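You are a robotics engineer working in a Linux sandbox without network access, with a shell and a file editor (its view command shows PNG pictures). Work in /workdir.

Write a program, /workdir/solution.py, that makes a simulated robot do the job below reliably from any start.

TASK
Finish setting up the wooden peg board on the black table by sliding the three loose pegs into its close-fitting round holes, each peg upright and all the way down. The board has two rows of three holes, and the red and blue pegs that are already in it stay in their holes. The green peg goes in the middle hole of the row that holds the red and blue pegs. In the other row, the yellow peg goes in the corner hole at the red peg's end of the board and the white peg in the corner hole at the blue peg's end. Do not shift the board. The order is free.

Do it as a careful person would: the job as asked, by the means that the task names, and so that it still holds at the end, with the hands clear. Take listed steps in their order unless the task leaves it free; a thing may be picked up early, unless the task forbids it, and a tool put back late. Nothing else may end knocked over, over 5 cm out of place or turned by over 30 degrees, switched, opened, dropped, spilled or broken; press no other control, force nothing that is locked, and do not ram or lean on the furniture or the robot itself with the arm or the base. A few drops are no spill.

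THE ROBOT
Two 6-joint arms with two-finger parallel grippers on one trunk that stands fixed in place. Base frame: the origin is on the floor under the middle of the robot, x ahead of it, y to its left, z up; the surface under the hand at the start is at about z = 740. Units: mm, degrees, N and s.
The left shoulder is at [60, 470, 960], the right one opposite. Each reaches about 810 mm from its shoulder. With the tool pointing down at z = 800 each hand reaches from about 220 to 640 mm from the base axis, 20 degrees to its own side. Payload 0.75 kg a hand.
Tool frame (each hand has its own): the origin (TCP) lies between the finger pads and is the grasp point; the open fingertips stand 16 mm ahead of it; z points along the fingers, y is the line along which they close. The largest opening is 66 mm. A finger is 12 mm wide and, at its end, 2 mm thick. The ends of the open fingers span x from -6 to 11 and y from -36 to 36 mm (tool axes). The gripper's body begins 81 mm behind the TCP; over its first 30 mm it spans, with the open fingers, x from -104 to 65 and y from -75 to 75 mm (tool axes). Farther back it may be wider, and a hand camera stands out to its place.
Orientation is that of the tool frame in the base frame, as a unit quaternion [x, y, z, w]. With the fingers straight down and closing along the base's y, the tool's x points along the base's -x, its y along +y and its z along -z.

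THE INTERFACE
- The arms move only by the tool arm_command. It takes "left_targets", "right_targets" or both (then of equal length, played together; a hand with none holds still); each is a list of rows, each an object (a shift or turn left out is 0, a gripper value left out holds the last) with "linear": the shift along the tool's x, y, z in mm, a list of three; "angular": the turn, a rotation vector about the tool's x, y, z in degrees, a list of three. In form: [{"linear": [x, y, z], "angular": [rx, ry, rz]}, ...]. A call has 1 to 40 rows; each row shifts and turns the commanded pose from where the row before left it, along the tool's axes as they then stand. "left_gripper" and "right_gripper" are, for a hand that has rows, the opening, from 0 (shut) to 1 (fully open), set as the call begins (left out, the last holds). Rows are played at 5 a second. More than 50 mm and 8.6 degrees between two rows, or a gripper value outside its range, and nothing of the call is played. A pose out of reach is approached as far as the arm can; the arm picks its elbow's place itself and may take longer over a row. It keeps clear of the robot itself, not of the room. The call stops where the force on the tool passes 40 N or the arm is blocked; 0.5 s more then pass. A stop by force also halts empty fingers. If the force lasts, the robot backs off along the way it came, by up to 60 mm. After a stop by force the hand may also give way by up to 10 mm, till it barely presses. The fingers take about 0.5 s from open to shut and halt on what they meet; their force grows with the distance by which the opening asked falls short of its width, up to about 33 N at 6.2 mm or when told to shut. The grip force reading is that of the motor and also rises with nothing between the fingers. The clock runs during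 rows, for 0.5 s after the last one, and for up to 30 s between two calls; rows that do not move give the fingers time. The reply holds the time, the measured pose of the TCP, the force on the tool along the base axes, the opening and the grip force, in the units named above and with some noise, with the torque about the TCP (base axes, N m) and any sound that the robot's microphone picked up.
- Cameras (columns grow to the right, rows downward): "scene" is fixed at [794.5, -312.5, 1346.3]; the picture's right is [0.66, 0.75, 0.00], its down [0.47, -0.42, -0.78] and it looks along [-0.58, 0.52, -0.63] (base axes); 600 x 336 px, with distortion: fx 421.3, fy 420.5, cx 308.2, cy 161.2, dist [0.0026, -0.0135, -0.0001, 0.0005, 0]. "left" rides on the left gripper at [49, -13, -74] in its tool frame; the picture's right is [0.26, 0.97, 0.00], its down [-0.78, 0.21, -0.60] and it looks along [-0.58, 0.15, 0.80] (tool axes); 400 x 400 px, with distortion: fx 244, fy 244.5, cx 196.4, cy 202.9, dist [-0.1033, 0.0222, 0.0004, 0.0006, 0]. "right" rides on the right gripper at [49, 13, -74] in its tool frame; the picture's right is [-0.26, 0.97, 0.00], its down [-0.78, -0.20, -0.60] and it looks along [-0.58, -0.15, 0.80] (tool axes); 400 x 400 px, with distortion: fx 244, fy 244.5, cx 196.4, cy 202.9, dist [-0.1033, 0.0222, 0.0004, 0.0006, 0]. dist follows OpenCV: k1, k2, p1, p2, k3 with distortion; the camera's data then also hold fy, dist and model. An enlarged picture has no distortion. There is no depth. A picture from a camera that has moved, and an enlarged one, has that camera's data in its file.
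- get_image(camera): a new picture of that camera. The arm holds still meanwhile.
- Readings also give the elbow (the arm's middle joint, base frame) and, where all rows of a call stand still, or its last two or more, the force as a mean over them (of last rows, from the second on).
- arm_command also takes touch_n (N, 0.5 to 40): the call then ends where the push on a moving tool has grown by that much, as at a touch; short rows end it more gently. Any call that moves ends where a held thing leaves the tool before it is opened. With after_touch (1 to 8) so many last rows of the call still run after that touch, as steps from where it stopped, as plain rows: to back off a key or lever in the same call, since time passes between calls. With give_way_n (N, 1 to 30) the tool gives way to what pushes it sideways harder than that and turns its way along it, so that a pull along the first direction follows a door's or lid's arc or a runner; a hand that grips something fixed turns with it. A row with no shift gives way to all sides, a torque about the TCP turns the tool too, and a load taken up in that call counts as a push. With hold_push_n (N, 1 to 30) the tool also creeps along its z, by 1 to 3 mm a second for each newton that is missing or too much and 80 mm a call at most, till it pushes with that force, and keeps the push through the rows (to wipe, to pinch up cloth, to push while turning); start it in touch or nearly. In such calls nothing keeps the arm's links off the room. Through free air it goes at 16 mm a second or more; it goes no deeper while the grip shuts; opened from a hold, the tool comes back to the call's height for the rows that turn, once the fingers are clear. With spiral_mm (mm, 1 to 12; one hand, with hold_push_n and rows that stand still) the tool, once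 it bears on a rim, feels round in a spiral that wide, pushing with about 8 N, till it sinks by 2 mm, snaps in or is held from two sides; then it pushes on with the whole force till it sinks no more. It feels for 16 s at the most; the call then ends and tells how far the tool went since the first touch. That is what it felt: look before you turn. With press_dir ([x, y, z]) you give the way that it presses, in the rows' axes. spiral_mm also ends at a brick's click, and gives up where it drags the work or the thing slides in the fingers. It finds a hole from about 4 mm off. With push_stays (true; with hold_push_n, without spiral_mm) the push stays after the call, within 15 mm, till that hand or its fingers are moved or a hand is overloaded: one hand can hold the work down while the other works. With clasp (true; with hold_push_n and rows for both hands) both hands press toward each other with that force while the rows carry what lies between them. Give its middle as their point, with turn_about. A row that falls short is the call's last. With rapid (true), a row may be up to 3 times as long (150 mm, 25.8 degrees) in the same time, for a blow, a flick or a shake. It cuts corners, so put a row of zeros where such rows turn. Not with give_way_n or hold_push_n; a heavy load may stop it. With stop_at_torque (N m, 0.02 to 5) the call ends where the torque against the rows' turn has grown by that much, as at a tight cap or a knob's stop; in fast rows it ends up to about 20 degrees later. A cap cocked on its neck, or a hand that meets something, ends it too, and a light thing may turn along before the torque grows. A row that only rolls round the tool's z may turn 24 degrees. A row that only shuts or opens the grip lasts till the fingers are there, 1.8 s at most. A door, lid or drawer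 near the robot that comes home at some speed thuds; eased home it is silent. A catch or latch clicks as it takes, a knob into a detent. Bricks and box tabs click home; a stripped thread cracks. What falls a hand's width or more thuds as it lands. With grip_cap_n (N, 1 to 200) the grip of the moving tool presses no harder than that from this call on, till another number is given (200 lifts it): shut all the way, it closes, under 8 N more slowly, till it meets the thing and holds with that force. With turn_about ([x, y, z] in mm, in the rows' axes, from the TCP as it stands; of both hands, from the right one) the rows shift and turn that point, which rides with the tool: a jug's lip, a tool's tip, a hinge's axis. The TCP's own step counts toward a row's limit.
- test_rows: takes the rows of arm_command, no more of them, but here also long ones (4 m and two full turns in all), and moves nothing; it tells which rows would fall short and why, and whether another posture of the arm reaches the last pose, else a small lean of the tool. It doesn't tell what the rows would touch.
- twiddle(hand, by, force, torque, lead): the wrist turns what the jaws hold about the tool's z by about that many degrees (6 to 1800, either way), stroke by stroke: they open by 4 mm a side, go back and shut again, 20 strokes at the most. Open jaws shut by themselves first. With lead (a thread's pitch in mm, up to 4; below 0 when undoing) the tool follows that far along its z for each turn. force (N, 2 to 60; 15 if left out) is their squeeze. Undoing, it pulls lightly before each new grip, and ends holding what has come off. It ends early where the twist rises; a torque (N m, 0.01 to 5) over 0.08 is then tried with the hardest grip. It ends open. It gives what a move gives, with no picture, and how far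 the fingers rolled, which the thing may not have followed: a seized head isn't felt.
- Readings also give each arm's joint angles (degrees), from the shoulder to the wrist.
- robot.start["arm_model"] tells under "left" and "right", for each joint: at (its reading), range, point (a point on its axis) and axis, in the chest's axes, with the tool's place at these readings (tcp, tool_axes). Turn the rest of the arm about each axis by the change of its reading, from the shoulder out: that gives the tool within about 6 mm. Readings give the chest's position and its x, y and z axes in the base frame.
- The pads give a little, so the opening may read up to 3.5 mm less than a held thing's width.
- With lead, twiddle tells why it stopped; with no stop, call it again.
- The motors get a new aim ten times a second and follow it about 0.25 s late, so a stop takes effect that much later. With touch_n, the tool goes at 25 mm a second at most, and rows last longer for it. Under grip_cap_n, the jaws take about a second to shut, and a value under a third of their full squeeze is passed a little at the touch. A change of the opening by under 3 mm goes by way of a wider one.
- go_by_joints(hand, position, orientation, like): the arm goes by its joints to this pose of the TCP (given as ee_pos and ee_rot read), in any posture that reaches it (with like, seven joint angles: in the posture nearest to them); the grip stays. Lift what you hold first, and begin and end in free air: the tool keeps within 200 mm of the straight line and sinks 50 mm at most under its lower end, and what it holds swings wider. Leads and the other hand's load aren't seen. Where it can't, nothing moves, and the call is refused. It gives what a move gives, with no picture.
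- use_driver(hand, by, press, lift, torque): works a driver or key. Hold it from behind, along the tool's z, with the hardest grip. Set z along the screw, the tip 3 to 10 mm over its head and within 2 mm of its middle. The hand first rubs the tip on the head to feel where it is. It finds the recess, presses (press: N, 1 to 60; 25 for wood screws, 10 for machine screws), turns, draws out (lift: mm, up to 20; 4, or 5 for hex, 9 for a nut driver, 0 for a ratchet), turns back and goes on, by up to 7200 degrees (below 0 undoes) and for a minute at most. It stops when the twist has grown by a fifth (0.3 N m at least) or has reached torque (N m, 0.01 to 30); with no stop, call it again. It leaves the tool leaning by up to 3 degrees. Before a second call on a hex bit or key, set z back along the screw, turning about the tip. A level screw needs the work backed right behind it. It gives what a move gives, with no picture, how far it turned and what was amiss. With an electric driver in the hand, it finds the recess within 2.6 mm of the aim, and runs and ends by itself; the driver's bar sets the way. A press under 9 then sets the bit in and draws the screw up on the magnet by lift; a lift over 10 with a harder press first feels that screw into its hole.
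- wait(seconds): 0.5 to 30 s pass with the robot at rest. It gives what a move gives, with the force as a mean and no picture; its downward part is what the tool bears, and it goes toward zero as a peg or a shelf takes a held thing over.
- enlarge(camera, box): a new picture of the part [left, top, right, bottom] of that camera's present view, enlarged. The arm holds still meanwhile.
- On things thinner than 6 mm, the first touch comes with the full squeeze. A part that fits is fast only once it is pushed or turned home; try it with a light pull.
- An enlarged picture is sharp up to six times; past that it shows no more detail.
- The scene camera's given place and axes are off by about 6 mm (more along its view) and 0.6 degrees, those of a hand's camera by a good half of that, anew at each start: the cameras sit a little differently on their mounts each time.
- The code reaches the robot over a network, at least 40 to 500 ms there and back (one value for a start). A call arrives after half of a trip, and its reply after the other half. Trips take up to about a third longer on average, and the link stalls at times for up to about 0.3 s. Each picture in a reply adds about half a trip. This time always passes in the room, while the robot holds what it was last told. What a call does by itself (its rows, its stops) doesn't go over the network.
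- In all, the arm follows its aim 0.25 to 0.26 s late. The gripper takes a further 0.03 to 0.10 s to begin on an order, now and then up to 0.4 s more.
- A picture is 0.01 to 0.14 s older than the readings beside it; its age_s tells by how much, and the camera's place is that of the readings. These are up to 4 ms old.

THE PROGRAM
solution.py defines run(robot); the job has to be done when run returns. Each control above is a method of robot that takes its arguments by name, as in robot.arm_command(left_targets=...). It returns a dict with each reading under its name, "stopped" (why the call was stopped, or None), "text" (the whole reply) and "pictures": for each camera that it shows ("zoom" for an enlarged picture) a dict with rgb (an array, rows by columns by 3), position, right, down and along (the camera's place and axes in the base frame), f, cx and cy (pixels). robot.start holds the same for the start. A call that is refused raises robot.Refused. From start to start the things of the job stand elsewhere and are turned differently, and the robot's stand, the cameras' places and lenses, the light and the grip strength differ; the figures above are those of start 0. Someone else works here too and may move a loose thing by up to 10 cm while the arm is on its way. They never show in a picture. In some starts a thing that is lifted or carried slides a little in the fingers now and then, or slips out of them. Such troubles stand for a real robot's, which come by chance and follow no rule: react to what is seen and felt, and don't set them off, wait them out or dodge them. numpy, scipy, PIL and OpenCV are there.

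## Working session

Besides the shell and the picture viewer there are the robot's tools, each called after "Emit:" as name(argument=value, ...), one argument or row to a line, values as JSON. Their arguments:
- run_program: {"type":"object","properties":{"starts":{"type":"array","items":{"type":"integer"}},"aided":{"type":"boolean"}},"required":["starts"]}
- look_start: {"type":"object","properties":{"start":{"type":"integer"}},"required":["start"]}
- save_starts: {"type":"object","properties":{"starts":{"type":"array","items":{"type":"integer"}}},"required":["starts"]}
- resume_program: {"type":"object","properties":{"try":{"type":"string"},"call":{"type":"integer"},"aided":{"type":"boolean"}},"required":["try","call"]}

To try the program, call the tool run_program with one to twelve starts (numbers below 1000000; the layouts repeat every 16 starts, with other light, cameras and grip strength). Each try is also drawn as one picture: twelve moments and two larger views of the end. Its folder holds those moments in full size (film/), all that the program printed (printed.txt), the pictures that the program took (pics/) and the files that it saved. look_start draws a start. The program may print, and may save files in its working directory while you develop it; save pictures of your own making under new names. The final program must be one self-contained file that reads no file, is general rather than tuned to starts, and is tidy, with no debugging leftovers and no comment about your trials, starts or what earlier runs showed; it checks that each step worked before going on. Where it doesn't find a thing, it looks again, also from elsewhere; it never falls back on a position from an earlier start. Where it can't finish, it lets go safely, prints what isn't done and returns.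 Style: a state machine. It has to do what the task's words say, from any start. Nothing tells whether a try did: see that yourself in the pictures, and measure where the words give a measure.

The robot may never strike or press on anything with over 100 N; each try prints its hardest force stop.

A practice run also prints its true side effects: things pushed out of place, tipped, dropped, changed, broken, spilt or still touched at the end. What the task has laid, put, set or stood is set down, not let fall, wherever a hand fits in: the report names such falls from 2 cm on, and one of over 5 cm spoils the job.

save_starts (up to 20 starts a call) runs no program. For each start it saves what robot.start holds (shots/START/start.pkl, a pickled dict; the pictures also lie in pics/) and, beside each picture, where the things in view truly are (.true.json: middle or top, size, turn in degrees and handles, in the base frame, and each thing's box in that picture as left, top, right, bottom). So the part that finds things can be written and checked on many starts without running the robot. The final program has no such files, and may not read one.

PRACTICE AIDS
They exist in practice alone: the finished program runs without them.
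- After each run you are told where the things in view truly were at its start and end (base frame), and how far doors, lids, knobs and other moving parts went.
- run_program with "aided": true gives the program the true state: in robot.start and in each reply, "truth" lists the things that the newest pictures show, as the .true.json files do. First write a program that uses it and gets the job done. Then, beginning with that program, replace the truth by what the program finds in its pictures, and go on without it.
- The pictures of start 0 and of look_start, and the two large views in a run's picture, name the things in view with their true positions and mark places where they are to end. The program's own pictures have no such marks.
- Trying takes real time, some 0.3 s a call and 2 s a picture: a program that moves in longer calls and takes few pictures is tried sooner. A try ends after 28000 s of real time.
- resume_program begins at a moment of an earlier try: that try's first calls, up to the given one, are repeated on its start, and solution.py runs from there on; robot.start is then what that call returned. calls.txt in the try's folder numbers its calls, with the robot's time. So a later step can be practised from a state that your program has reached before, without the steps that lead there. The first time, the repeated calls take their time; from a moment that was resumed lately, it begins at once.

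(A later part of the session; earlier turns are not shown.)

```bash
cd /workdir; cat src/4_job.py; cat dev/tail.py
```

```text
# ---------------------------------------------------------------- the job

class Job:
    """The state machine. Each state does one step, checks it and returns the next state."""

    def __init__(self, robot):
        self.robot = robot
        self.arms = [Arm(robot, side) for side in ("left", "right")]
        self.layout = Layout()
        self.scene_error = np.zeros(3)
        self.mirages, self.spots = [], []
        self.surveys, self.approaches, self.decisions = 0, dict.fromkeys(LOOSE, 0), 0
        self.arm, self.inspector, self.board_seen = self.arms[0], None, False
        self.colour, self.grip, self.planned_grip = None, None, None
        self.taking, self.putting, self.spot = None, None, None

    def run(self):
        state, mishaps = self.survey, 0
        for _ in range(MOST_STATES):
            try:
                state = state()
            except Interrupted as reason:
                print(f"A move was cut short: {reason}")
                state, mishaps = self.recover, mishaps + 1
            if state is None or mishaps > MOST_MISHAPS:
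                break
        self.finish()

    def finish(self):
        """Let go of what is still held, get the hands clear and tell what is not done."""
        steps = [self.put_back, self.set_down, self.release] if self.gripping() else []
        for step in [*steps, self.park_all]:
            try:
                step()
            except Interrupted as reason:
                print(f"A move was cut short: {reason}")
        for colour in self.layout.missing():
            print(f"Not done: the {colour} peg is not in its hole.")

    # ------------------------------------------------------------ states

    def survey(self):
        """With the arms out of the way, find the board and the loose pegs."""
        self.surveys += 1
        if self.surveys > MOST_SURVEYS:
            return None
        self.park_all()
        layout = self.layout
        layout.loose, board, self.inspector = {}, None, None
        for view in self.overviews():
            board = board or find_board(view, layout.seated)
            layout.board = board or layout.board
            self.note_pegs(view, [colour for colour in layout.missing() if colour not in layout.loose])
            if board and len(layout.loose) == len(layout.missing()):
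                break
        return self.survey if layout.board is None else self.choose

    def choose(self):
        """Take the next peg for which there is a way, once that arm has inspected the board."""
        layout = self.layout
        wanted = [colour for colour in layout.missing() if self.approaches[colour] < MOST_APPROACHES]
        for colour in sorted((colour for colour in wanted if colour in layout.loose), key=layout.in_order):
            frame = layout.loose[colour]
            blocked = layout.in_order(colour) and not layout.has_room(layout.board.mouth(colour), colour)
            plan = not blocked and (self.direct_plan(colour, frame) or self.relay_plan(colour, frame))
            if plan:
                self.colour, (_, self.arm, self.grip, self.taking) = colour, plan
                return self.approach if self.arm is self.inspector else self.inspect
        if self.inspector is None:
            self.arm = max(self.arms, key=lambda arm: arm.chain.spare_reach(self.board_lookout(arm)))
            return self.inspect
        return self.survey if wanted else None

    def inspect(self):
        """Measure the board from above, see which pegs are home and renew the places of the others."""
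        arm, layout = self.arm, self.layout
        self.park_all(but=arm)
        self.withdraw(arm)
        arm.travel(self.board_lookout(arm))
        view = arm.look()
        if not self.see_board(view):
            return self.survey
        self.inspector, board, filled = arm, layout.board, layout.seated
        layout.seated = [*FIXED, *(colour for colour in LOOSE if sits_in(view, board, colour, colour, filled))]
        layout.loose = {colour: frame for colour, frame in layout.loose.items() if colour not in layout.seated}
        if layout.missing():
            self.check_scene()
            self.note_pegs(view, [colour for colour in layout.missing() if colour not in layout.loose])
        for colour, hole in itertools.product(layout.missing(), HOLE_OF):
            if hole not in (colour, *layout.seated) and sits_in(view, board, hole, colour, layout.seated):
                layout.loose[colour] = board.seat(hole)
        return self.choose

    def approach(self):
        """Come down on the peg along the fingers, looking at it on the way."""
        arm, colour = self.arm, self.colour
        self.approaches[colour] += 1
        arm.set_opening(PICK_OPENING)
        for back, allowed in ((115, 35), (50, 10), (0, 5)):
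            goal = self.taking @ pose(position=-back * UP)
            arm.travel(goal, stride=25 if back > 50 else 12)
            expected = self.taking @ self.grip
            frame = self.see_peg(arm.look(), expected)
            if frame is None:
                self.mirages.append((colour, middle(expected)))
                return self.survey
            self.layout.loose[colour] = frame
            if norm(middle(frame) - middle(expected)) > allowed or angle_between(frame[:3, 2], expected[:3, 2]) > 20:
                self.withdraw(arm)
                return self.choose
            self.taking = self.holding(frame, self.taking)
        return self.grasp

    def grasp(self):
        arm, layout = self.arm, self.layout
        arm.settle(self.taking, PINCH, across=1.2, height=3.0)
        self.grip = inv(arm.tool) @ layout.loose[self.colour]
        self.grip[1, 3] -= middle(self.grip)[1]
        self.taking, self.decisions = arm.tool, 0
        arm.set_opening(0)
        place = middle(layout.loose.pop(self.colour))
        if not self.gripping():
            return self.recover
        if layout.level_at(place) == TABLE_Z:
            self.spots.append(np.append(place[:2], TABLE_Z))
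        return self.lift

    def lift(self):
        """Raise the peg clear of the board's top, and see how it sits in the fingers."""
        rise = CARRY_Z + PEG_RADIUS * (not stands(self.peg())) - self.peg()[2, 3]
        if rise > 4:
            self.arm.slide(rise, self.grip[:3, 3])
        return self.decide if self.watch() else self.recover

    def decide(self):
        """Held as it is, the peg goes into its hole, or else on to the table to be taken anew, or else back."""
        layout, colour = self.layout, self.colour
        self.decisions += 1
        self.planned_grip, self.spot, self.putting = self.grip, None, None
        if self.decisions <= 6 and angle_between(self.grip[:3, 2], -UP) < LEANS[-1] + 8:
            self.putting = self.into_hole(self.arm, colour, self.grip)[1]
        if self.putting is None and self.decisions <= 9:
            _, self.spot, self.putting = self.best_spot(self.arm, colour, self.grip, self.free_spots(colour))
        if self.putting is None:
            return self.put_back
        return self.carry if stands(self.peg()) else self.turn_up

    def turn_up(self):
        """High above the other things, bring a peg that lay upright."""
        arm, centre = self.arm, middle(self.grip)
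        arm.travel(shifted(arm.tool, (TURNING_Z - middle(self.peg())[2]) * UP), centre, stride=12)
        place = self.layout.board.mouth(self.colour) if self.spot is None else self.spot
        arm.travel(placing(self.putting[:3, :3], centre, np.append(place[:2], TURNING_Z)), centre, stride=12)
        return self.decide if self.watch() else self.recover

    def carry(self):
        """Take the peg to its place leg by leg, low over the table and round the other pegs."""
        arm = self.arm
        for _ in range(12):
            foot, here = self.grip[:3, 3], self.peg()[:3, 3]
            place = np.append((self.layout.board.mouth(self.colour) if self.spot is None else self.spot)[:2], CARRY_Z)
            final = self.holding(pose(position=place), self.putting)
            if norm((place - here)[:2]) < 8 and norm(difference(final, arm.tool)[3:]) < 8:
                if self.spot is None:
                    return self.align
                self.putting = self.holding(pose(position=self.spot), arm.tool)
                return self.set_down
            way = self.layout.route(np.append(here[:2], CARRY_Z), place, self.colour)
            legs = norm(np.diff(way, axis=0), axis=1) + 0.01
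            length = min(legs[0], 90.0)
            turning = turn(difference(final, arm.tool)[3:] * length / legs.sum())
            corner = way[0] + (way[1] - way[0]) * length / legs[0]
            arm.travel(placing(turning @ arm.tool[:3, :3], foot, corner), foot, stride=12)
            if not self.watch():
                return self.recover
            if self.has_slid():
                break
        return self.lift

    def align(self):
        """Bring the peg's foot just over the hole, till the camera finds no more to correct."""
        arm = self.arm
        for _ in range(5):
            hover = pose(position=self.layout.board.mouth(self.colour) + HOVER_GAP * UP)
            arm.settle(self.holding(hover, arm.tool), self.grip[:3, 3], across=0.45, height=3.5)
            if not self.watch():
                return self.recover
            miss = self.peg()[:3, 3] - self.layout.board.mouth(self.colour)
            if self.has_slid() or norm(miss[:2]) > 12 or not self.board_seen:
                return self.lift
            if norm(miss[:2]) < 0.7 and angle_between(self.peg()[:3, 2], UP) < 2.8:
                break
        return self.insert

    def insert(self):
        """Slide the peg just into the hole's mouth and, if it goes in, on to the bottom."""
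        for depth, press in ((ENTRY_DEPTH, 0.0), (HOLE_DEPTH, 0.4), (HOLE_DEPTH, 0.9)):
            self.arm.slide(self.depth() - depth, self.grip[:3, 3], press)
            if not self.watch():
                return self.recover
            if self.depth() > HOLE_DEPTH - 1.5:
                self.layout.seated.append(self.colour)
                return self.release
            if self.depth() < 3:
                break
        return self.lift

    def put_back(self):
        """Bring the peg over the place that it was taken from."""
        self.arm.travel(shifted(self.arm.tool, max(FREE_Z - self.arm.tool[2, 3], 0) * UP), stride=12)
        self.putting = self.taking
        self.arm.travel(shifted(self.putting, (FREE_Z - self.putting[2, 3]) * UP), stride=12)
        return self.set_down

    def set_down(self):
        """Lower the peg till the table bears it."""
        foot = self.grip[:3, 3]
        self.arm.settle(shifted(self.putting, 16 * UP), foot, across=5.0, height=5.0)
        for _ in range(5):
            if self.arm.slide(-7.0, foot) > -2.5:
                break
        self.layout.loose[self.colour] = resting(self.peg())
        return self.release

    def release(self):
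        self.arm.set_opening(max(PLACE_OPENING, self.arm.opening + 12))
        self.withdraw(self.arm)
        return self.inspect

    def recover(self):
        """After a mishap: go on with a peg that is still held, or else let go and look anew."""
        if self.gripping():
            return self.lift
        return self.survey if self.layout.board is None else self.release

    # ------------------------------------------------------------ moving and holding

    def withdraw(self, arm):
        height = FREE_Z - arm.tool[2, 3]
        if height > 12:
            arm.travel(shifted(arm.tool, height * UP), stride=12)

    def park_all(self, but=None):
        for arm in self.arms:
            place = arm.chain.shoulder * [0, 0.96, 0] + [330, 0, 1000]
            if arm is not but and norm(arm.tool[:3, 3] - place) > 40:
                self.withdraw(arm)
                arm.travel(pose(tool_rotation(0, 0), place))

    def board_lookout(self, arm):
        centre = self.layout.board.frame[:3, 3]
        for lean in range(5, 50, 5):
            tool = placing(tool_rotation(bearing(centre - arm.chain.shoulder), lean), np.array([-8, 0, 175]), centre)
            if arm.chain.spare_reach(tool) > 30:
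                break
        return tool

    def gripping(self):
        return 13 < self.arm.opening < 23

    def peg(self):
        return self.arm.tool @ self.grip

    def depth(self):
        return BOARD_Z - self.peg()[2, 3]

    def has_slid(self):
        change = difference(self.grip, self.planned_grip)
        return norm(change[:3]) > 7 or angle_between(self.grip[:3, 2], self.planned_grip[:3, 2]) > 8

    def holding(self, frame, like):
        """The tool pose, turned as little as can be from `like`, that has the gripped peg at `frame`."""
        rotation = turn_onto(like[:3, :3] @ self.grip[:3, 2], frame[:3, 2]) @ like[:3, :3]
        return placing(rotation, self.grip[:3, 3], frame[:3, 3])

    # ------------------------------------------------------------ planning

    def into_hole(self, arm, colour, grip):
        """(cost, tool pose) to have a peg in its hole with that grip."""
        layout = self.layout
        if not layout.has_room(layout.board.mouth(colour), colour):
            return np.inf, None
        return layout.best_tool(arm.chain, colour, layout.board.seat(colour), grip, PLACE_OPENING)

    def direct_plan(self, colour, frame):
        """(cost, arm, grip, tool pose) to take a standing peg so that it can go straight into its hole."""
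        plans = []
        for arm, lean in itertools.product(self.arms, LEANS if stands(frame) else ()):
            grip = grip_at(lean)
            cost, tool = self.layout.best_tool(arm.chain, colour, frame, grip, PICK_OPENING)
            if tool is not None:
                plans.append((0.5 * cost + self.into_hole(arm, colour, grip)[0] + 0.25 * lean, arm, grip, tool))
        return cheapest(plans)

    def relay_plan(self, colour, frame):
        """(cost, arm, grip, tool pose) to take a peg so that it can be stood in a better place."""
        spots, plans = self.free_spots(colour, middle(frame)), []
        ends = [frame] if stands(frame) else [frame, other_way_up(frame)]
        for arm, end, lean in itertools.product(self.arms, ends, (15, 30, 45, 55) if stands(frame) else (55, 65)):
            grip = grip_at(lean)
            cost, tool = self.layout.best_tool(arm.chain, colour, end, grip, PICK_OPENING)
            if tool is not None:
                plans.append((cost + self.best_spot(arm, colour, grip, spots)[0] + 0.1 * lean, arm, grip, tool))
        return cheapest(plans)

    def free_spots(self, colour, *more):
        """Places on the table where pegs have been, and from which this one could be taken again."""
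        layout = self.layout
        spots = [np.append(place[:2], TABLE_Z) for place in (*self.spots, *more)]
        spots = [spot for spot in spots if layout.board.distance(spot) > 20 and layout.has_room(spot, colour)]
        return [spot for spot in spots if self.direct_plan(colour, pose(position=spot))] or spots

    def best_spot(self, arm, colour, grip, spots):
        """(cost, place, tool pose) to stand a peg on one of the spots with that grip."""
        options = [(np.inf, None, None)]
        for rank, spot in enumerate(spots):
            cost, tool = self.layout.best_tool(arm.chain, colour, pose(position=spot), grip, PICK_OPENING)
            options.append((cost + 2 * rank + 0.1 * max(0, 60 - self.layout.board.distance(spot)), spot, tool))
        return min(options, key=lambda option: option[0])

    # ------------------------------------------------------------ looking

    def scene(self):
        view = View(self.robot.get_image(camera="scene")["pictures"]["scene"])
        view.camera = shifted(view.camera, -self.scene_error)
        return view

    def overviews(self):
        """The scene camera's view, then the hand cameras' from several places."""
        yield self.scene()
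        for arm in self.arms:
            self.park_all(but=arm)
            side = np.sign(arm.chain.shoulder[1])
            for x, y in ((290, 260), (290, 20), (470, 120), (470, 300)):
                arm.travel(pose(tool_rotation(0, 0), [x, side * y, 980]))
                yield arm.look()

    def note_pegs(self, view, colours):
        for colour in colours:
            for frame in self.layout.candidates(view, colour):
                if sum(name == colour and norm(place - middle(frame)) < 30 for name, place in self.mirages) < 2:
                    self.layout.loose[colour] = frame
                    break

    def check_scene(self):
        """Learn the scene camera's error from the measured board, and renew the loose pegs' places."""
        view = self.scene()
        board = find_board(view, self.layout.seated)
        if board is not None:
            error = (board.frame - self.layout.board.frame)[:3, 3] * [1, 1, 0]
            self.scene_error += error
            view.camera = shifted(view.camera, -error)
        self.note_pegs(view, self.layout.missing())

    def see_board(self, view, others=(), fresh=False):
        """Measure the board in a hand's view. Tells whether it was there."""
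        layout = self.layout
        board, match = match_board(view, layout.board, layout.seated, others, reach=12.0 if fresh else 36.0)
        if match < 0.5:
            board, fresh = find_board(view, layout.seated), False
        if board is None:
            return False
        fresh = bool(fresh and norm((board.frame - layout.board.frame)[:3, 3]) < 8)
        guesses = [(layout.board, (2.0, 0.5))] * fresh + [(board, (6.0, 3.0))]
        for guess, doubt in guesses:
            board, agreement = fit_board(view, guess, layout.seated, others, doubt)
            if agreement > 0.45 and angle_between(board.frame[:3, 2], UP) < 10:
                layout.board = board.moved(self.arm.level(view, board.frame, BOARD_Z))
                return True
        return False

    def see_peg(self, view, expected):
        """The pose of the chosen peg in a hand's view, or None."""
        layout, fits = self.layout, []
        others = [apply(frame, PEG) for frame in layout.pegs(but=self.colour)]
        for guess in [expected, *layout.candidates(view, self.colour)[:4]]:
            fits.append(fit_peg(view, self.colour, guess, around(view, guess, 6.0), (5.0, 2.0),
                                in_front(view, others, guess), layout.sunk(guess)))
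            if fits[-1][1] > 0.85:
                break
        frame, agreement = max(fits, key=lambda fit: fit[1])
        if agreement < 0.5:
            return None
        return resting(other_way_up(frame) if frame[:3, 2] @ expected[:3, 2] < 0 and not stands(frame) else frame)

    def watch(self):
        """Measure the peg in the fingers, and the board if it is in view. Tells whether the peg is there."""
        if not self.gripping():
            return False
        view = self.arm.look()
        peg = view.tool @ self.grip
        frame, agreement = fit_peg(view, self.colour, peg, in_fingers(view, peg), (1.5, 3.0), (), self.layout.sunk(peg))
        if agreement > 0.45:
            self.grip = inv(view.tool) @ frame
        near = self.layout.board.distance(peg[:3, 3]) < 80
        self.board_seen = near and self.see_board(view, [apply(view.tool @ self.grip, PEG)], fresh=True)
        return self.gripping()


def cheapest(plans):
    return min((plan for plan in plans if plan[0] < np.inf), key=lambda plan: plan[0], default=None)


def run(robot):
    Job(robot).run()


# ======== development hooks
import pickle as _pk, time as _tm, traceback as _tb
np.set_printoptions(suppress=True, linewidth=220, precision=1)
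_LOG = []; _T = [0.0]; _CUR = [None]; _LINES = []
def _say(*a):
    _LINES.append(f"[{_T[0]:.0f}] " + " ".join(str(x) for x in a))
def _vd(v):
    if not hasattr(v, "_id"):
        v._id = len(_LOG); _LOG.append(("view", dict(rgb=v.rgb, focal=v.focal, centre=v.centre, dist=v.distortion, camera=v.camera.copy(), tool=None if v.tool is None else v.tool.copy(), opening=v.opening)))
    return v._id
def _plain(x):
    if isinstance(x, Board): return ("Board", x.frame.copy(), x.red_side)
    if isinstance(x, (list, tuple)): return [_plain(y) for y in x]
    return x.copy() if isinstance(x, np.ndarray) else x
def _wrapf(name, fmt):
    f = globals()[name]
    def g(view, *a, **k):
        i = _vd(view); cam = view.camera.copy(); pa = _plain([None if isinstance(x, np.ndarray) and x.ndim == 3 else x for x in a]); r = f(view, *a, **k)
        _LOG.append((name, dict(view=i, camera=cam, args=pa, kw=k, res=_plain(r), state=_CUR[0], t=_T[0])))
        _say("   ", name, f"v{i}", fmt(a, r)); return r
    globals()[name] = g
_wrapf("fit_peg", lambda a, r: f"{a[0]} {r[0][:3,3]} d{r[0][:3,3]-a[1][:3,3]} ax{np.degrees(r[0][:2,2])} ag {r[1]:.2f}")
_wrapf("fit_board", lambda a, r: f"{r[0].frame[:3,3]} n{np.degrees(r[0].frame[:2,2])} yaw {bearing(r[0].frame[:3,0]):.1f} ag {r[1]:.2f}")
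_wrapf("find_board", lambda a, r: None if r is None else r.frame[:3, 3])
def _wraps(name):
    f = getattr(Job, name)
    def g(self):
        _CUR[0] = name
        _say(name, self.colour, self.arm and self.arm.side, "" if self.arm is None else f"tcp {self.arm.tool[:3,3]} w {self.arm.opening}", "" if self.grip is None else f"grip {self.grip[:3,3]} {angle_between(self.grip[:3,2],-UP):.1f}")
        if name in ("insert", "release") and self.spot is None and self.gripping():
            peg = self.arm.tool @ self.grip
            _say("    foot-mouth", peg[:3, 3] - self.layout.board.mouth(self.colour), "tilt", np.degrees(peg[:2, 2]))
            for extra in _EXTRA: extra(self, name)
        if name == "choose": _say("    loose", {c: (middle(f).round().tolist(), "up" if stands(f) else "LYING") for c, f in self.layout.loose.items()}, self.layout.seated[2:])
        if len(_STATES) > 250: raise RuntimeError("DEV STATE LIMIT")
        _STATES.append(name); return f(self)
    g.__name__ = name; setattr(Job, name, g)
_STATES = []; _EXTRA = []
for _n in [n for n in "survey inspect choose approach grasp lift decide carry align insert set_down release recover finish turn_up put_back sweep".split() if hasattr(Job, n)]: _wraps(_n)
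def _wrapa(name):
    f = getattr(Arm, name)
    def g(self, goal, point=ORIGIN, *a, **k):
        p0 = apply(self.tool, point); u = heading(bearing(p0 - self.chain.shoulder)); B = np.array([u, np.cross(UP, u), UP]); q0 = self.joints
        r = f(self, goal, point, *a, **k); p1 = apply(self.tool, point)
        want = p0 + goal * UP if name == "slide" else apply(goal, point)
        ang = "" if name == "slide" else difference(goal, self.tool)[3:]
        _say("      ~", name, "want", B @ (want - p0), "err", B @ (p1 - want), ang, "lead", np.round(self.aim - self.joints, 2).tolist(), "F%.0f" % norm(_LOG[-1][1].get("rep", {}).get(self.side + "_ft_force", [0])))
        _LOG.append(("move", dict(name=name, state=_CUR[0], want=B @ (want - p0), err=B @ (p1 - want), dq=self.joints - q0, lead=self.aim - self.joints)))
        return r
    setattr(Arm, name, g)
for _n in ("travel", "trim", "slide"): _wrapa(_n)
class _Robot:
    def __init__(s, r): s._r = r; s.start = r.start; s.Refused = r.Refused; s.n = 0; s.np = 0; s.t0 = _tm.time()
    def __getattr__(s, name):
        f = getattr(s._r, name)
        def g(**k):
            s.n += 1
            if s.n > 700 or _tm.time() - s.t0 > 700: raise RuntimeError("DEV LIMIT")
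            try: rep = f(**k)
            except s.Refused as e:
                _say("REFUSED", s.n, e); _LOG.append(("refused", dict(kw=k))); raise
            _T[0] = rep.get("t", _T[0]); s.np += bool(rep.get("pictures"))
            _LOG.append(("call", dict(name=name, kw=k, n=s.n, state=_CUR[0], rep={a: b for a, b in rep.items() if a not in ("pictures",)})))
            if rep.get("stopped"): _say("STOPPED", s.n, rep["stopped"])
            return rep
        return g
_run = run
def run(robot):
    r = _Robot(robot); t0 = _tm.time(); _LOG.append(('start', robot.start))
    try: _run(r)
    except Exception: print(_tb.format_exc()[-1500:])
    _pk.dump(_LOG, open("log.pkl", "wb")); open("trace.txt", "w").write("\n".join(_LINES) + "\n")
    short = dict(survey="S", inspect="i", choose="", approach="A", grasp="G", lift="L", carry="c", align="a", insert="I", set_down="D", release="R ", recover="!!", finish="F", decide="", turn_up="T", put_back="P")
    print("".join(short.get(x, x) for x in _STATES), f"| calls {r.n} pics {r.np} t {_T[0]:.0f} real {_tm.time()-t0:.0f}")
```

```bash
cd /workdir; cat dev/an_j.py; cat dev/rp3.py; cat dev/lib.py; wc -l runs/009_start*/trace.txt; cut -c1-200 runs/009_start3/trace.txt | head -90
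```

```text
exec(open('/workdir/dev/lib.py').read())
run_,side,t0,t1=sys.argv[1],sys.argv[2],float(sys.argv[3]),float(sys.argv[4])
s=int(run_.split('start')[-1]);log=pickle.load(open(f'runs/{run_}/log.pkl','rb'))
st=[e for k,e in log if k=='start'];st=st[0] if st else pickle.load(open(f'shots/{s}/start.pkl','rb'))
ch=Chain(st,side)
def rd(r):
    T=pose(Rotation.from_quat(r[side+'_ee_rot']).as_matrix(),r[side+'_ee_pos']);return T,ch.solve(T,np.array(r[side+'_joint angles'])[Chain.JOINTS])
T,q=rd(st);aim=q.copy();C=ch.forward(aim)[0]
f=lambda v:' '.join(f'{x:5.2f}' for x in v)
for k,e in log:
    if k!='call' or not (side+'_targets' in e['kw'] or e['name']=='wait'):continue
    a0,q0=aim,q
    for r in e['kw'].get(side+'_targets',[]):
        C=C@pose(turn(r.get('angular',[0,0,0])),r['linear']);aim=ch.solve(C,aim)
    T,q=rd(e['rep']);t=e['rep']['t']
    if t0<=t<=t1:print(f"{t:5.1f} {str(e['state'])[:3]} da {f(aim-a0)} |dq {f(q-q0)} |lead {f(aim-q)} |",np.round(apply(T,np.array([18,0,46])),1),np.round(e['rep'][side+'_ft_force']).astype(int))
exec(open('/workdir/dev/lib.py').read())
def load(run):
    log=pickle.load(open(f'/workdir/runs/{run}/log.pkl','rb'))
    return log
def mkview(d,camera=None):
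    cam=d['camera'] if camera is None else camera
    v=View(dict(rgb=d['rgb'],f=d['focal'][0],fy=d['focal'][1],cx=d['centre'][0],cy=d['centre'][1],dist=d['dist'],right=cam[:3,0],down=cam[:3,1],along=cam[:3,2],position=cam[:3,3]))
    v.tool,v.opening=d['tool'],d['opening'];return v
import os;os.environ['OMP_NUM_THREADS']='1';os.environ['OPENBLAS_NUM_THREADS']='1'
import glob,pickle,json,time,sys
exec(''.join(open(f).read() for f in sorted(glob.glob('/workdir/src/*.py'))))
np.set_printoptions(suppress=True,linewidth=200,precision=2)
def overlay(v,pts_list,box,k=4,gain=1.0,gamma=1.0):
    l,t,r,b=box;im=(255*np.clip(v.rgb[t:b,l:r]/255.*gain,0,1)**gamma).astype(np.uint8);im=cv2.resize(im,None,fx=k,fy=k,interpolation=cv2.INTER_CUBIC)
    for pts,col in pts_list:
        for p in v.project(pts): cv2.circle(im,tuple(np.round(((p-[l,t]+.5)*k-.5)*8).astype(int)),7,col,-1,cv2.LINE_AA,3)
    return im
def save(ims,cols=99,f='/workdir/dev/b.png'):
    ims=list(ims);cols=min(cols,len(ims));ims+=[ims[0]*0]*(-len(ims)%cols)
    cv2.imwrite(f,np.vstack([np.hstack(ims[i:i+cols]) for i in range(0,len(ims),cols)])[...,::-1])
   255 runs/009_start1/trace.txt
   530 runs/009_start2/trace.txt
   349 runs/009_start3/trace.txt
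  1134 total
[0] survey None left tcp [379.7 175.  985.2] w 65.9 
[6]       ~ travel want [-223.8  169.3   14.8] err [-0.8 -0.2  2.7] [0.7 0.8 0.1] lead [0.54, 0.57, -0.22, -0.73, 0.34, 0.75] F3
[11]       ~ travel want [-307.2 -226.9  -65.6] err [ 0.5  0.6 -2.4] [-1.  -0.6 -0. ] lead [0.62, -0.78, -0.08, -1.02, -0.01, 0.92] F7
[11]     find_board v6 [282.7  81.1 766. ]
[11] choose None left tcp [ 329.3  451.6 1002.7] w 65.9 
[11]     loose {'green': ([432.0, -85.0, 770.0], 'up'), 'white': ([283.0, -133.0, 770.0], 'up'), 'yellow': ([301.0, 212.0, 770.0], 'up')} []
[11] inspect green right tcp [ 329.7 -450.5  997.6] w 65.8 grip [16.  -0.  46.5] 20.0
[19]       ~ travel want [-25.4 499.2 -60.6] err [-1.4 -1.1 -6.8] [ 0.9 -0.3 -0.2] lead [-0.09, -0.7, -0.29, 0.11, -0.07, 0.03] F18
[19]     fit_board v11 [275.7  67.2 766.1] n[ 2.4 -1.1] yaw -5.3 ag 1.00
[19]     find_board v14 [282.6  81.  766. ]
[19] choose green right tcp [267.   44.4 930. ] w 65.8 grip [16.  -0.  46.5] 20.0
[19]     loose {'green': ([432.0, -101.0, 770.0], 'up'), 'white': ([283.0, -150.0, 770.0], 'up'), 'yellow': ([301.0, 195.0, 770.0], 'up')} []
[19] approach green right tcp [267.   44.4 930. ] w 65.8 grip [12.6 -0.  47.6] 15.0
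[26]       ~ travel want [ -98.4 -192.5  -27.6] err [ 0.8 -0.2  2.1] [-0.5 -0.2  0.3] lead [0.16, -0.17, 0.17, -0.54, -0.1, 0.18] F2
[26]     fit_peg v20 green [ 433.1 -104.2  741.6] d[ 0.9 -3.2  1.6] ax[ 0.5 -0.2] ag 0.94
[29]       ~ travel want [ 14.5  -4.7 -63.3] err [-1.   1.3 -3.3] [-0.1 -0.6 -0. ] lead [0.1, -0.64, 0.0, -0.74, -0.02, 0.36] F10
[29]     fit_peg v25 green [ 434.5 -103.3  740.9] d[ 1.2  1.  -0.7] ax[ 0.4 -0.1] ag 0.94
[31]       ~ travel want [ 15.6  -2.7 -45.7] err [-1.1  1.1 -3.7] [ 0.1 -0.5 -0.4] lead [0.1, -0.87, 0.17, -0.79, -0.2, 0.8] F4
[31]     fit_peg v30 green [ 435.1 -102.2  740.7] d[ 0.4  1.1 -0.2] ax[-0.  0.] ag 0.89
[31] grasp green right tcp [ 433.  -103.4  786.4] w 42.1 grip [12.6 -0.  47.6] 15.0
[33]       ~ travel want [ 2.3 -0.6  3.5] err [ 1.   0.8 -2.8] [-0.6  0.2 -0. ] lead [0.0, -0.2, 0.0, -0.27, 0.04, 0.08] F1
[36]       ~ trim want [-1.  -0.8  2.8] err [-1.8  0.8 -3.3] [-0.1 -0.6 -0.5] lead [0.0, -0.3, 0.0, -0.69, -0.35, 0.6] F11
[38]       ~ travel want [ 1.8 -0.8  3.3] err [-0.1  0.3 -2.4] [-2.  -1.6 -0.7] lead [-0.0, -0.3, 0.0, -0.22, -0.06, 0.03] F12
[40]       ~ travel want [ 0.1 -0.3  2.4] err [ 0.8  0.5 -2.3] [-1.8 -1.  -0.6] lead [0.03, -0.3, 0.0, -0.68, 0.15, 0.82] F6
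[41]       ~ travel want [-0.8 -0.5  2.3] err [-1.3  1.8 -2.6] [-1.4 -1.5 -0.6] lead [0.07, -0.3, 0.0, -0.19, -0.32, -0.05] F7
[43]       ~ travel want [ 1.3 -1.8  2.6] err [-0.7  2.7 -2.5] [-1.4 -1.2 -0.7] lead [0.15, -0.3, 0.0, -0.74, -0.07, 0.64] F7
[46]       ~ trim want [ 0.7 -2.7  2.5] err [-1.   4.2 -2.8] [-0.4 -0.5 -1.6] lead [0.02, -0.3, 0.0, -0.85, -0.01, 0.7] F1
[48]       ~ trim want [ 1.  -4.2  2.8] err [-0.8  3.8 -3. ] [ 0.8  0.9 -2.4] lead [0.02, -0.3, -0.1, -0.46, 0.1, 0.2] F3
[50] lift green right tcp [ 431.4 -100.1  786.8] w 17.7 grip [11.   0.6 45. ] 15.2
[53]       ~ slide want [ 0.   0.  43.5] err [-1.1  3.6 -1.6]  lead [0.12, -0.4, -0.1, -0.65, 0.04, 0.6] F8
[53]     fit_peg v52 green [428.3 -98.3 783.9] d[ 0.1 -0.3  1.3] ax[-0.5 -0.4] ag 0.87
[53] decide green right tcp [427.7 -98.7 828.7] w 17.7 grip [10.7  0.3 43.8] 15.1
[53] carry green right tcp [427.7 -98.7 828.7] w 17.7 grip [10.7  0.3 43.8] 15.1
[57]       ~ travel want [19.2 87.9  0.3] err [-3.5  1.6 -4.8] [ 0.9 -0.1  0.3] lead [0.13, -0.74, -0.05, -0.11, -0.13, 0.42] F6
[57]     fit_peg v57 green [376.1 -24.  779.3] d[ 0.2 -0.1 -0. ] ax[-0.5  0.9] ag 0.83
[57]     fit_board v57 [294.7  77.5 763. ] n[0. 0.] yaw -5.3 ag 0.00
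[60]       ~ travel want [31.1 68.2  4.9] err [-4.8  2.7 -5. ] [ 1.  -0.   0.3] lead [0.12, -0.46, -0.69, -0.17, 0.15, 0.24] F11
[60]     fit_peg v63 green [333.6  38.5 779.4] d[-0.  0.  0.] ax[-0.2  1.1] ag 0.85
[60]     fit_board v63 [285.4  71.  767.3] n[0.8 0.2] yaw -6.0 ag 1.00
[63]       ~ travel want [11.4 -1.9  5.7] err [-3.4  1.1 -5.9] [ 0.9 -0.1  0.5] lead [0.27, -0.66, -0.15, -0.24, -0.16, 0.43] F13
[63]     fit_peg v69 green [338.4  45.2 778.6] d[-0.2 -0.   0.2] ax[-0.6  1.4] ag 0.81
[63]     fit_board v69 [285.2  71.7 766. ] n[-0. -0.] yaw -5.9 ag 1.00
[66]       ~ travel want [ 6.5 38.   5.8] err [-5.2  2.5 -6.7] [ 1.2 -0.   0.3] lead [0.09, -0.71, -0.54, 0.07, -0.07, 0.22] F8
[66]     fit_peg v75 green [303.8  65.1 777.3] d[ 0.1  0.  -0.1] ax[-0.   1.4] ag 0.74
[66]     fit_board v75 [283.2  68.2 766. ] n[-0.3 -0. ] yaw -5.9 ag 1.00
[66] align green right tcp [303.8  66.2 822. ] w 17.7 grip [10.7  0.3 43.6] 14.8
[68]       ~ travel want [ 1.  -2.5 -4.1] err [-1.7  1.  -2.9] [0.8 0.4 0.5] lead [0.1, -0.61, 0.14, 0.12, -0.24, 0.19] F16
[71]       ~ trim want [ 1.7 -1.   2.9] err [-1.3  3.1 -2.3] [1.1 1.  0.6] lead [0.12, -0.3, 0.2, 0.05, -0.28, 0.04] F21
[74]       ~ trim want [ 1.2 -3.1  2.3] err [ 0.9  4.8 -1.5] [1.  2.  0.4] lead [0.02, -0.3, 0.1, 0.11, 0.05, 0.04] F1
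[75]       ~ travel want [-0.9 -4.8  1.5] err [-1.9  4.7 -1.6] [ 0.4 -0.   0.5] lead [0.07, -0.36, -0.17, 0.25, -0.15, -0.09] F17
[78]       ~ trim want [ 1.9 -4.7  1.6] err [-1.1  4.5 -1.3] [0.8 1.2 0. ] lead [0.06, -0.3, 0.0, 0.16, -0.3, 0.0] F14
[81]       ~ trim want [ 1.1 -4.5  1.3] err [-0.2  5.2 -1.8] [ 1.1  2.3 -0.3] lead [0.06, -0.3, -0.1, 0.13, 0.0, -0.2] F11
[82]       ~ travel want [ 0.2 -5.2  1.8] err [ 0.1  4.8 -1. ] [-0.6 -1.3 -0.3] lead [-0.04, -0.3, 0.1, 0.3, -0.33, -0.08] F19
[85]       ~ trim want [-0.1 -4.8  1. ] err [ 0.5  3.3 -0.1] [ 0.2  0.5 -0.7] lead [-0.04, -0.3, 0.2, 0.32, -0.21, -0.15] F3
[85]     fit_peg v95 green [303.4  66.9 772.9] d[ 0.2 -0.1 -0. ] ax[-0.6  0.3] ag 0.79
[85]     fit_board v95 [282.7  68.1 766.1] n[-0.1 -0.2] yaw -6.1 ag 1.00
[89]       ~ trim want [-0.6 -2.9  0.3] err [ 0.6  4.6 -0.4] [ 0.9  1.2 -0.1] lead [-0.04, -0.3, 0.1, 0.23, -0.1, -0.25] F11
[92]       ~ trim want [-0.6 -4.6  0.4] err [ 1.   4.5 -0.2] [ 1.2  2.2 -0.1] lead [0.06, -0.3, -0.1, 0.04, 0.22, 0.05] F3
[93]       ~ travel want [-1.  -4.5  0.2] err [-1.3  5.  -0.4] [ 0.7 -0.3  0.6] lead [0.06, -0.3, 0.05, 0.19, -0.21, -0.24] F12
[96]       ~ trim want [ 1.3 -5.   0.4] err [-0.7  4.1 -1.6] [ 1.1  1.  -0. ] lead [0.0, -0.3, -0.21, 0.21, -0.22, -0.05] F12
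[99]       ~ trim want [ 0.7 -4.1  1.6] err [-1.8  3.4 -2.7] [ 1.7  2.  -0.4] lead [0.1, -0.3, -0.11, 0.33, -0.32, -0.05] F4
[101]       ~ travel want [ 1.8 -3.4  2.7] err [-0.   4.3 -1.9] [ 0.2 -0.2 -0. ] lead [0.06, -0.52, 0.09, 0.23, -0.15, -0.17] F5
[103]       ~ trim want [ 0.  -4.3  1.9] err [-0.6  4.1 -2.9] [ 0.7  0.8 -0.4] lead [0.2, -0.3, -0.11, 0.17, -0.12, 0.15] F10
[106]       ~ trim want [ 0.6 -4.1  2.9] err [-0.1  4.5 -3. ] [ 0.9  1.6 -0.8] lead [0.1, -0.3, 0.09, 0.02, -0.18, 0.15] F5
[106]     fit_peg v115 green [301.8  66.6 770.1] d[ 0.1 -0.1  0. ] ax[-1.8  0.9] ag 0.76
[106]     fit_board v115 [282.9  67.8 765.8] n[-0.1 -0.1] yaw -6.2 ag 1.00
[110]       ~ trim want [ 0.  -4.7  2.8] err [-1.4  4.1 -4.4] [ 1.6  2.6 -0.5] lead [0.1, -0.3, -0.21, 0.09, -0.02, 0.05] F1
[112]       ~ travel want [ 1.4 -4.1  4.4] err [-0.4  4.4 -3.4] [-2.  -3.9 -0.9] lead [0.07, -0.3, -0.11, 0.12, -0.08, 0.01] F10
[114]       ~ travel want [ 0.3 -4.4  3.4] err [-0.9  4.1 -2.4] [ 0.7  1.1 -0.2] lead [0.1, -0.54, 0.09, 0.1, -0.06, 0.09] F11
[116]       ~ trim want [ 0.9 -4.1  2.4] err [ 0.4  4.6 -2.6] [ 1.   2.7 -1. ] lead [-0.01, -0.3, 0.09, 0.19, -0.08, 0.1] F11
[118]       ~ travel want [-0.4 -4.6  2.6] err [-1.1  6.7 -2.6] [-1.  -2.  -0.8] lead [0.02, -0.3, -0.11, 0.14, -0.16, 0.1] F8
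[120]       ~ travel want [ 1.1 -6.7  2.6] err [0.  2.9 1. ] [0.7 0.8 0. ] lead [0.03, -0.3, 0.28, 0.06, -0.26, 0.06] F9
[122]       ~ trim want [-0.  -2.9 -1. ] err [-0.5  0.9 -0.6] [ 1.4  2.5 -0.2] lead [0.05, -0.3, -0.23, 0.3, 0.15, -0.08] F5
[124]       ~ travel want [ 0.5 -0.9  0.6] err [-0.8  3.4 -1.2] [0.2 0.1 0. ] lead [0.15, -0.3, -0.13, 0.2, 0.06, 0.26] F15
[124]     fit_peg v135 green [302.2  65.4 771.7] d[ 0.  -0.1  0. ] ax[-0.2  0.3] ag 0.75
[124]     fit_board v135 [282.7  67.9 766.2] n[-0.  0.] yaw -6.2 ag 1.00
[128]       ~ trim want [ 1.1 -3.2  1.3] err [-0.4  3.1 -0.4] [ 0.9  1.4 -0.2] lead [0.15, -0.3, 0.37, 0.24, -0.41, 0.07] F11
[130]       ~ trim want [ 0.4 -3.1  0.4] err [ 0.7  4.7 -0.4] [ 1.   2.3 -0.4] lead [0.15, -0.3, 0.07, 0.05, -0.1, 0.17] F6
[132]       ~ travel want [-0.7 -4.7  0.4] err [-0.   3.  -0.9] [-0.1 -0.3  0.1] lead [0.3, -0.3, -0.13, -0.19, 0.13, 0.56] F11
[135]       ~ trim want [ 0.  -3.   0.9] err [-1.2  5.1 -1.5] [0.4 0.2 0.1] lead [0.15, -0.3, -0.03, 0.15, -0.19, 0.07] F4
[138]       ~ trim want [ 1.1 -5.1  1.5] err [-1.   4.2 -3. ] [ 0.8  1.5 -0.2] lead [0.15, -0.3, -0.13, 0.19, -0.09, 0.17] F8
[140]       ~ trim want [ 1.  -4.2  3. ] err [-0.9  6.  -3.5] [ 1.   2.3 -0.4] lead [0.15, -0.3, -0.13, 0.08, -0.1, 0.17] F7
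[142]       ~ travel want [ 0.8 -6.   3.5] err [-2.5  3.9 -3.2] [ 0.3 -0.1  0.1] lead [0.24, -0.3, -0.51, 0.29, 0.16, 0.22] F15
[145]       ~ trim want [ 2.5 -3.8  3.2] err [-1.1  4.1 -2.8] [0.5 0.7 0.1] lead [0.25, -0.3, 0.02, 0.04, -0.47, 0.11] F7
[145]     fit_peg v155 green [301.6  65.5 770.2] d[ 0.1 -0.  -0. ] ax[-0.8  0.5] ag 0.82
[145]     fit_board v155 [282.8  67.8 766. ] n[-0.  -0.1] yaw -6.2 ag 1.00
[149]       ~ trim want [ 1.  -4.2  2.9] err [-0.6  5.4 -3.5] [ 0.8  1.7 -0.2] lead [0.15, -0.3, -0.08, 0.09, -0.25, 0.21] F3
[151]       ~ trim want [ 0.6 -5.4  3.5] err [-0.   4.7 -4.6] [ 1.   3.  -0.4] lead [0.15, -0.3, -0.28, 0.04, 0.16, 0.01] F6
[153]       ~ travel want [ 0.  -4.7  4.6] err [-1.   5.3 -0.7] [ 0.2 -0.4  0.3] lead [0.23, -0.3, -0.04, -0.01, -0.16, 0.23] F2
[156]       ~ trim want [ 1.  -5.3  0.7] err [ 0.   4.1 -0.9] [0.6 0.8 0. ] lead [0.15, -0.3, -0.08, 0.19, 0.01, -0.01] F6
```

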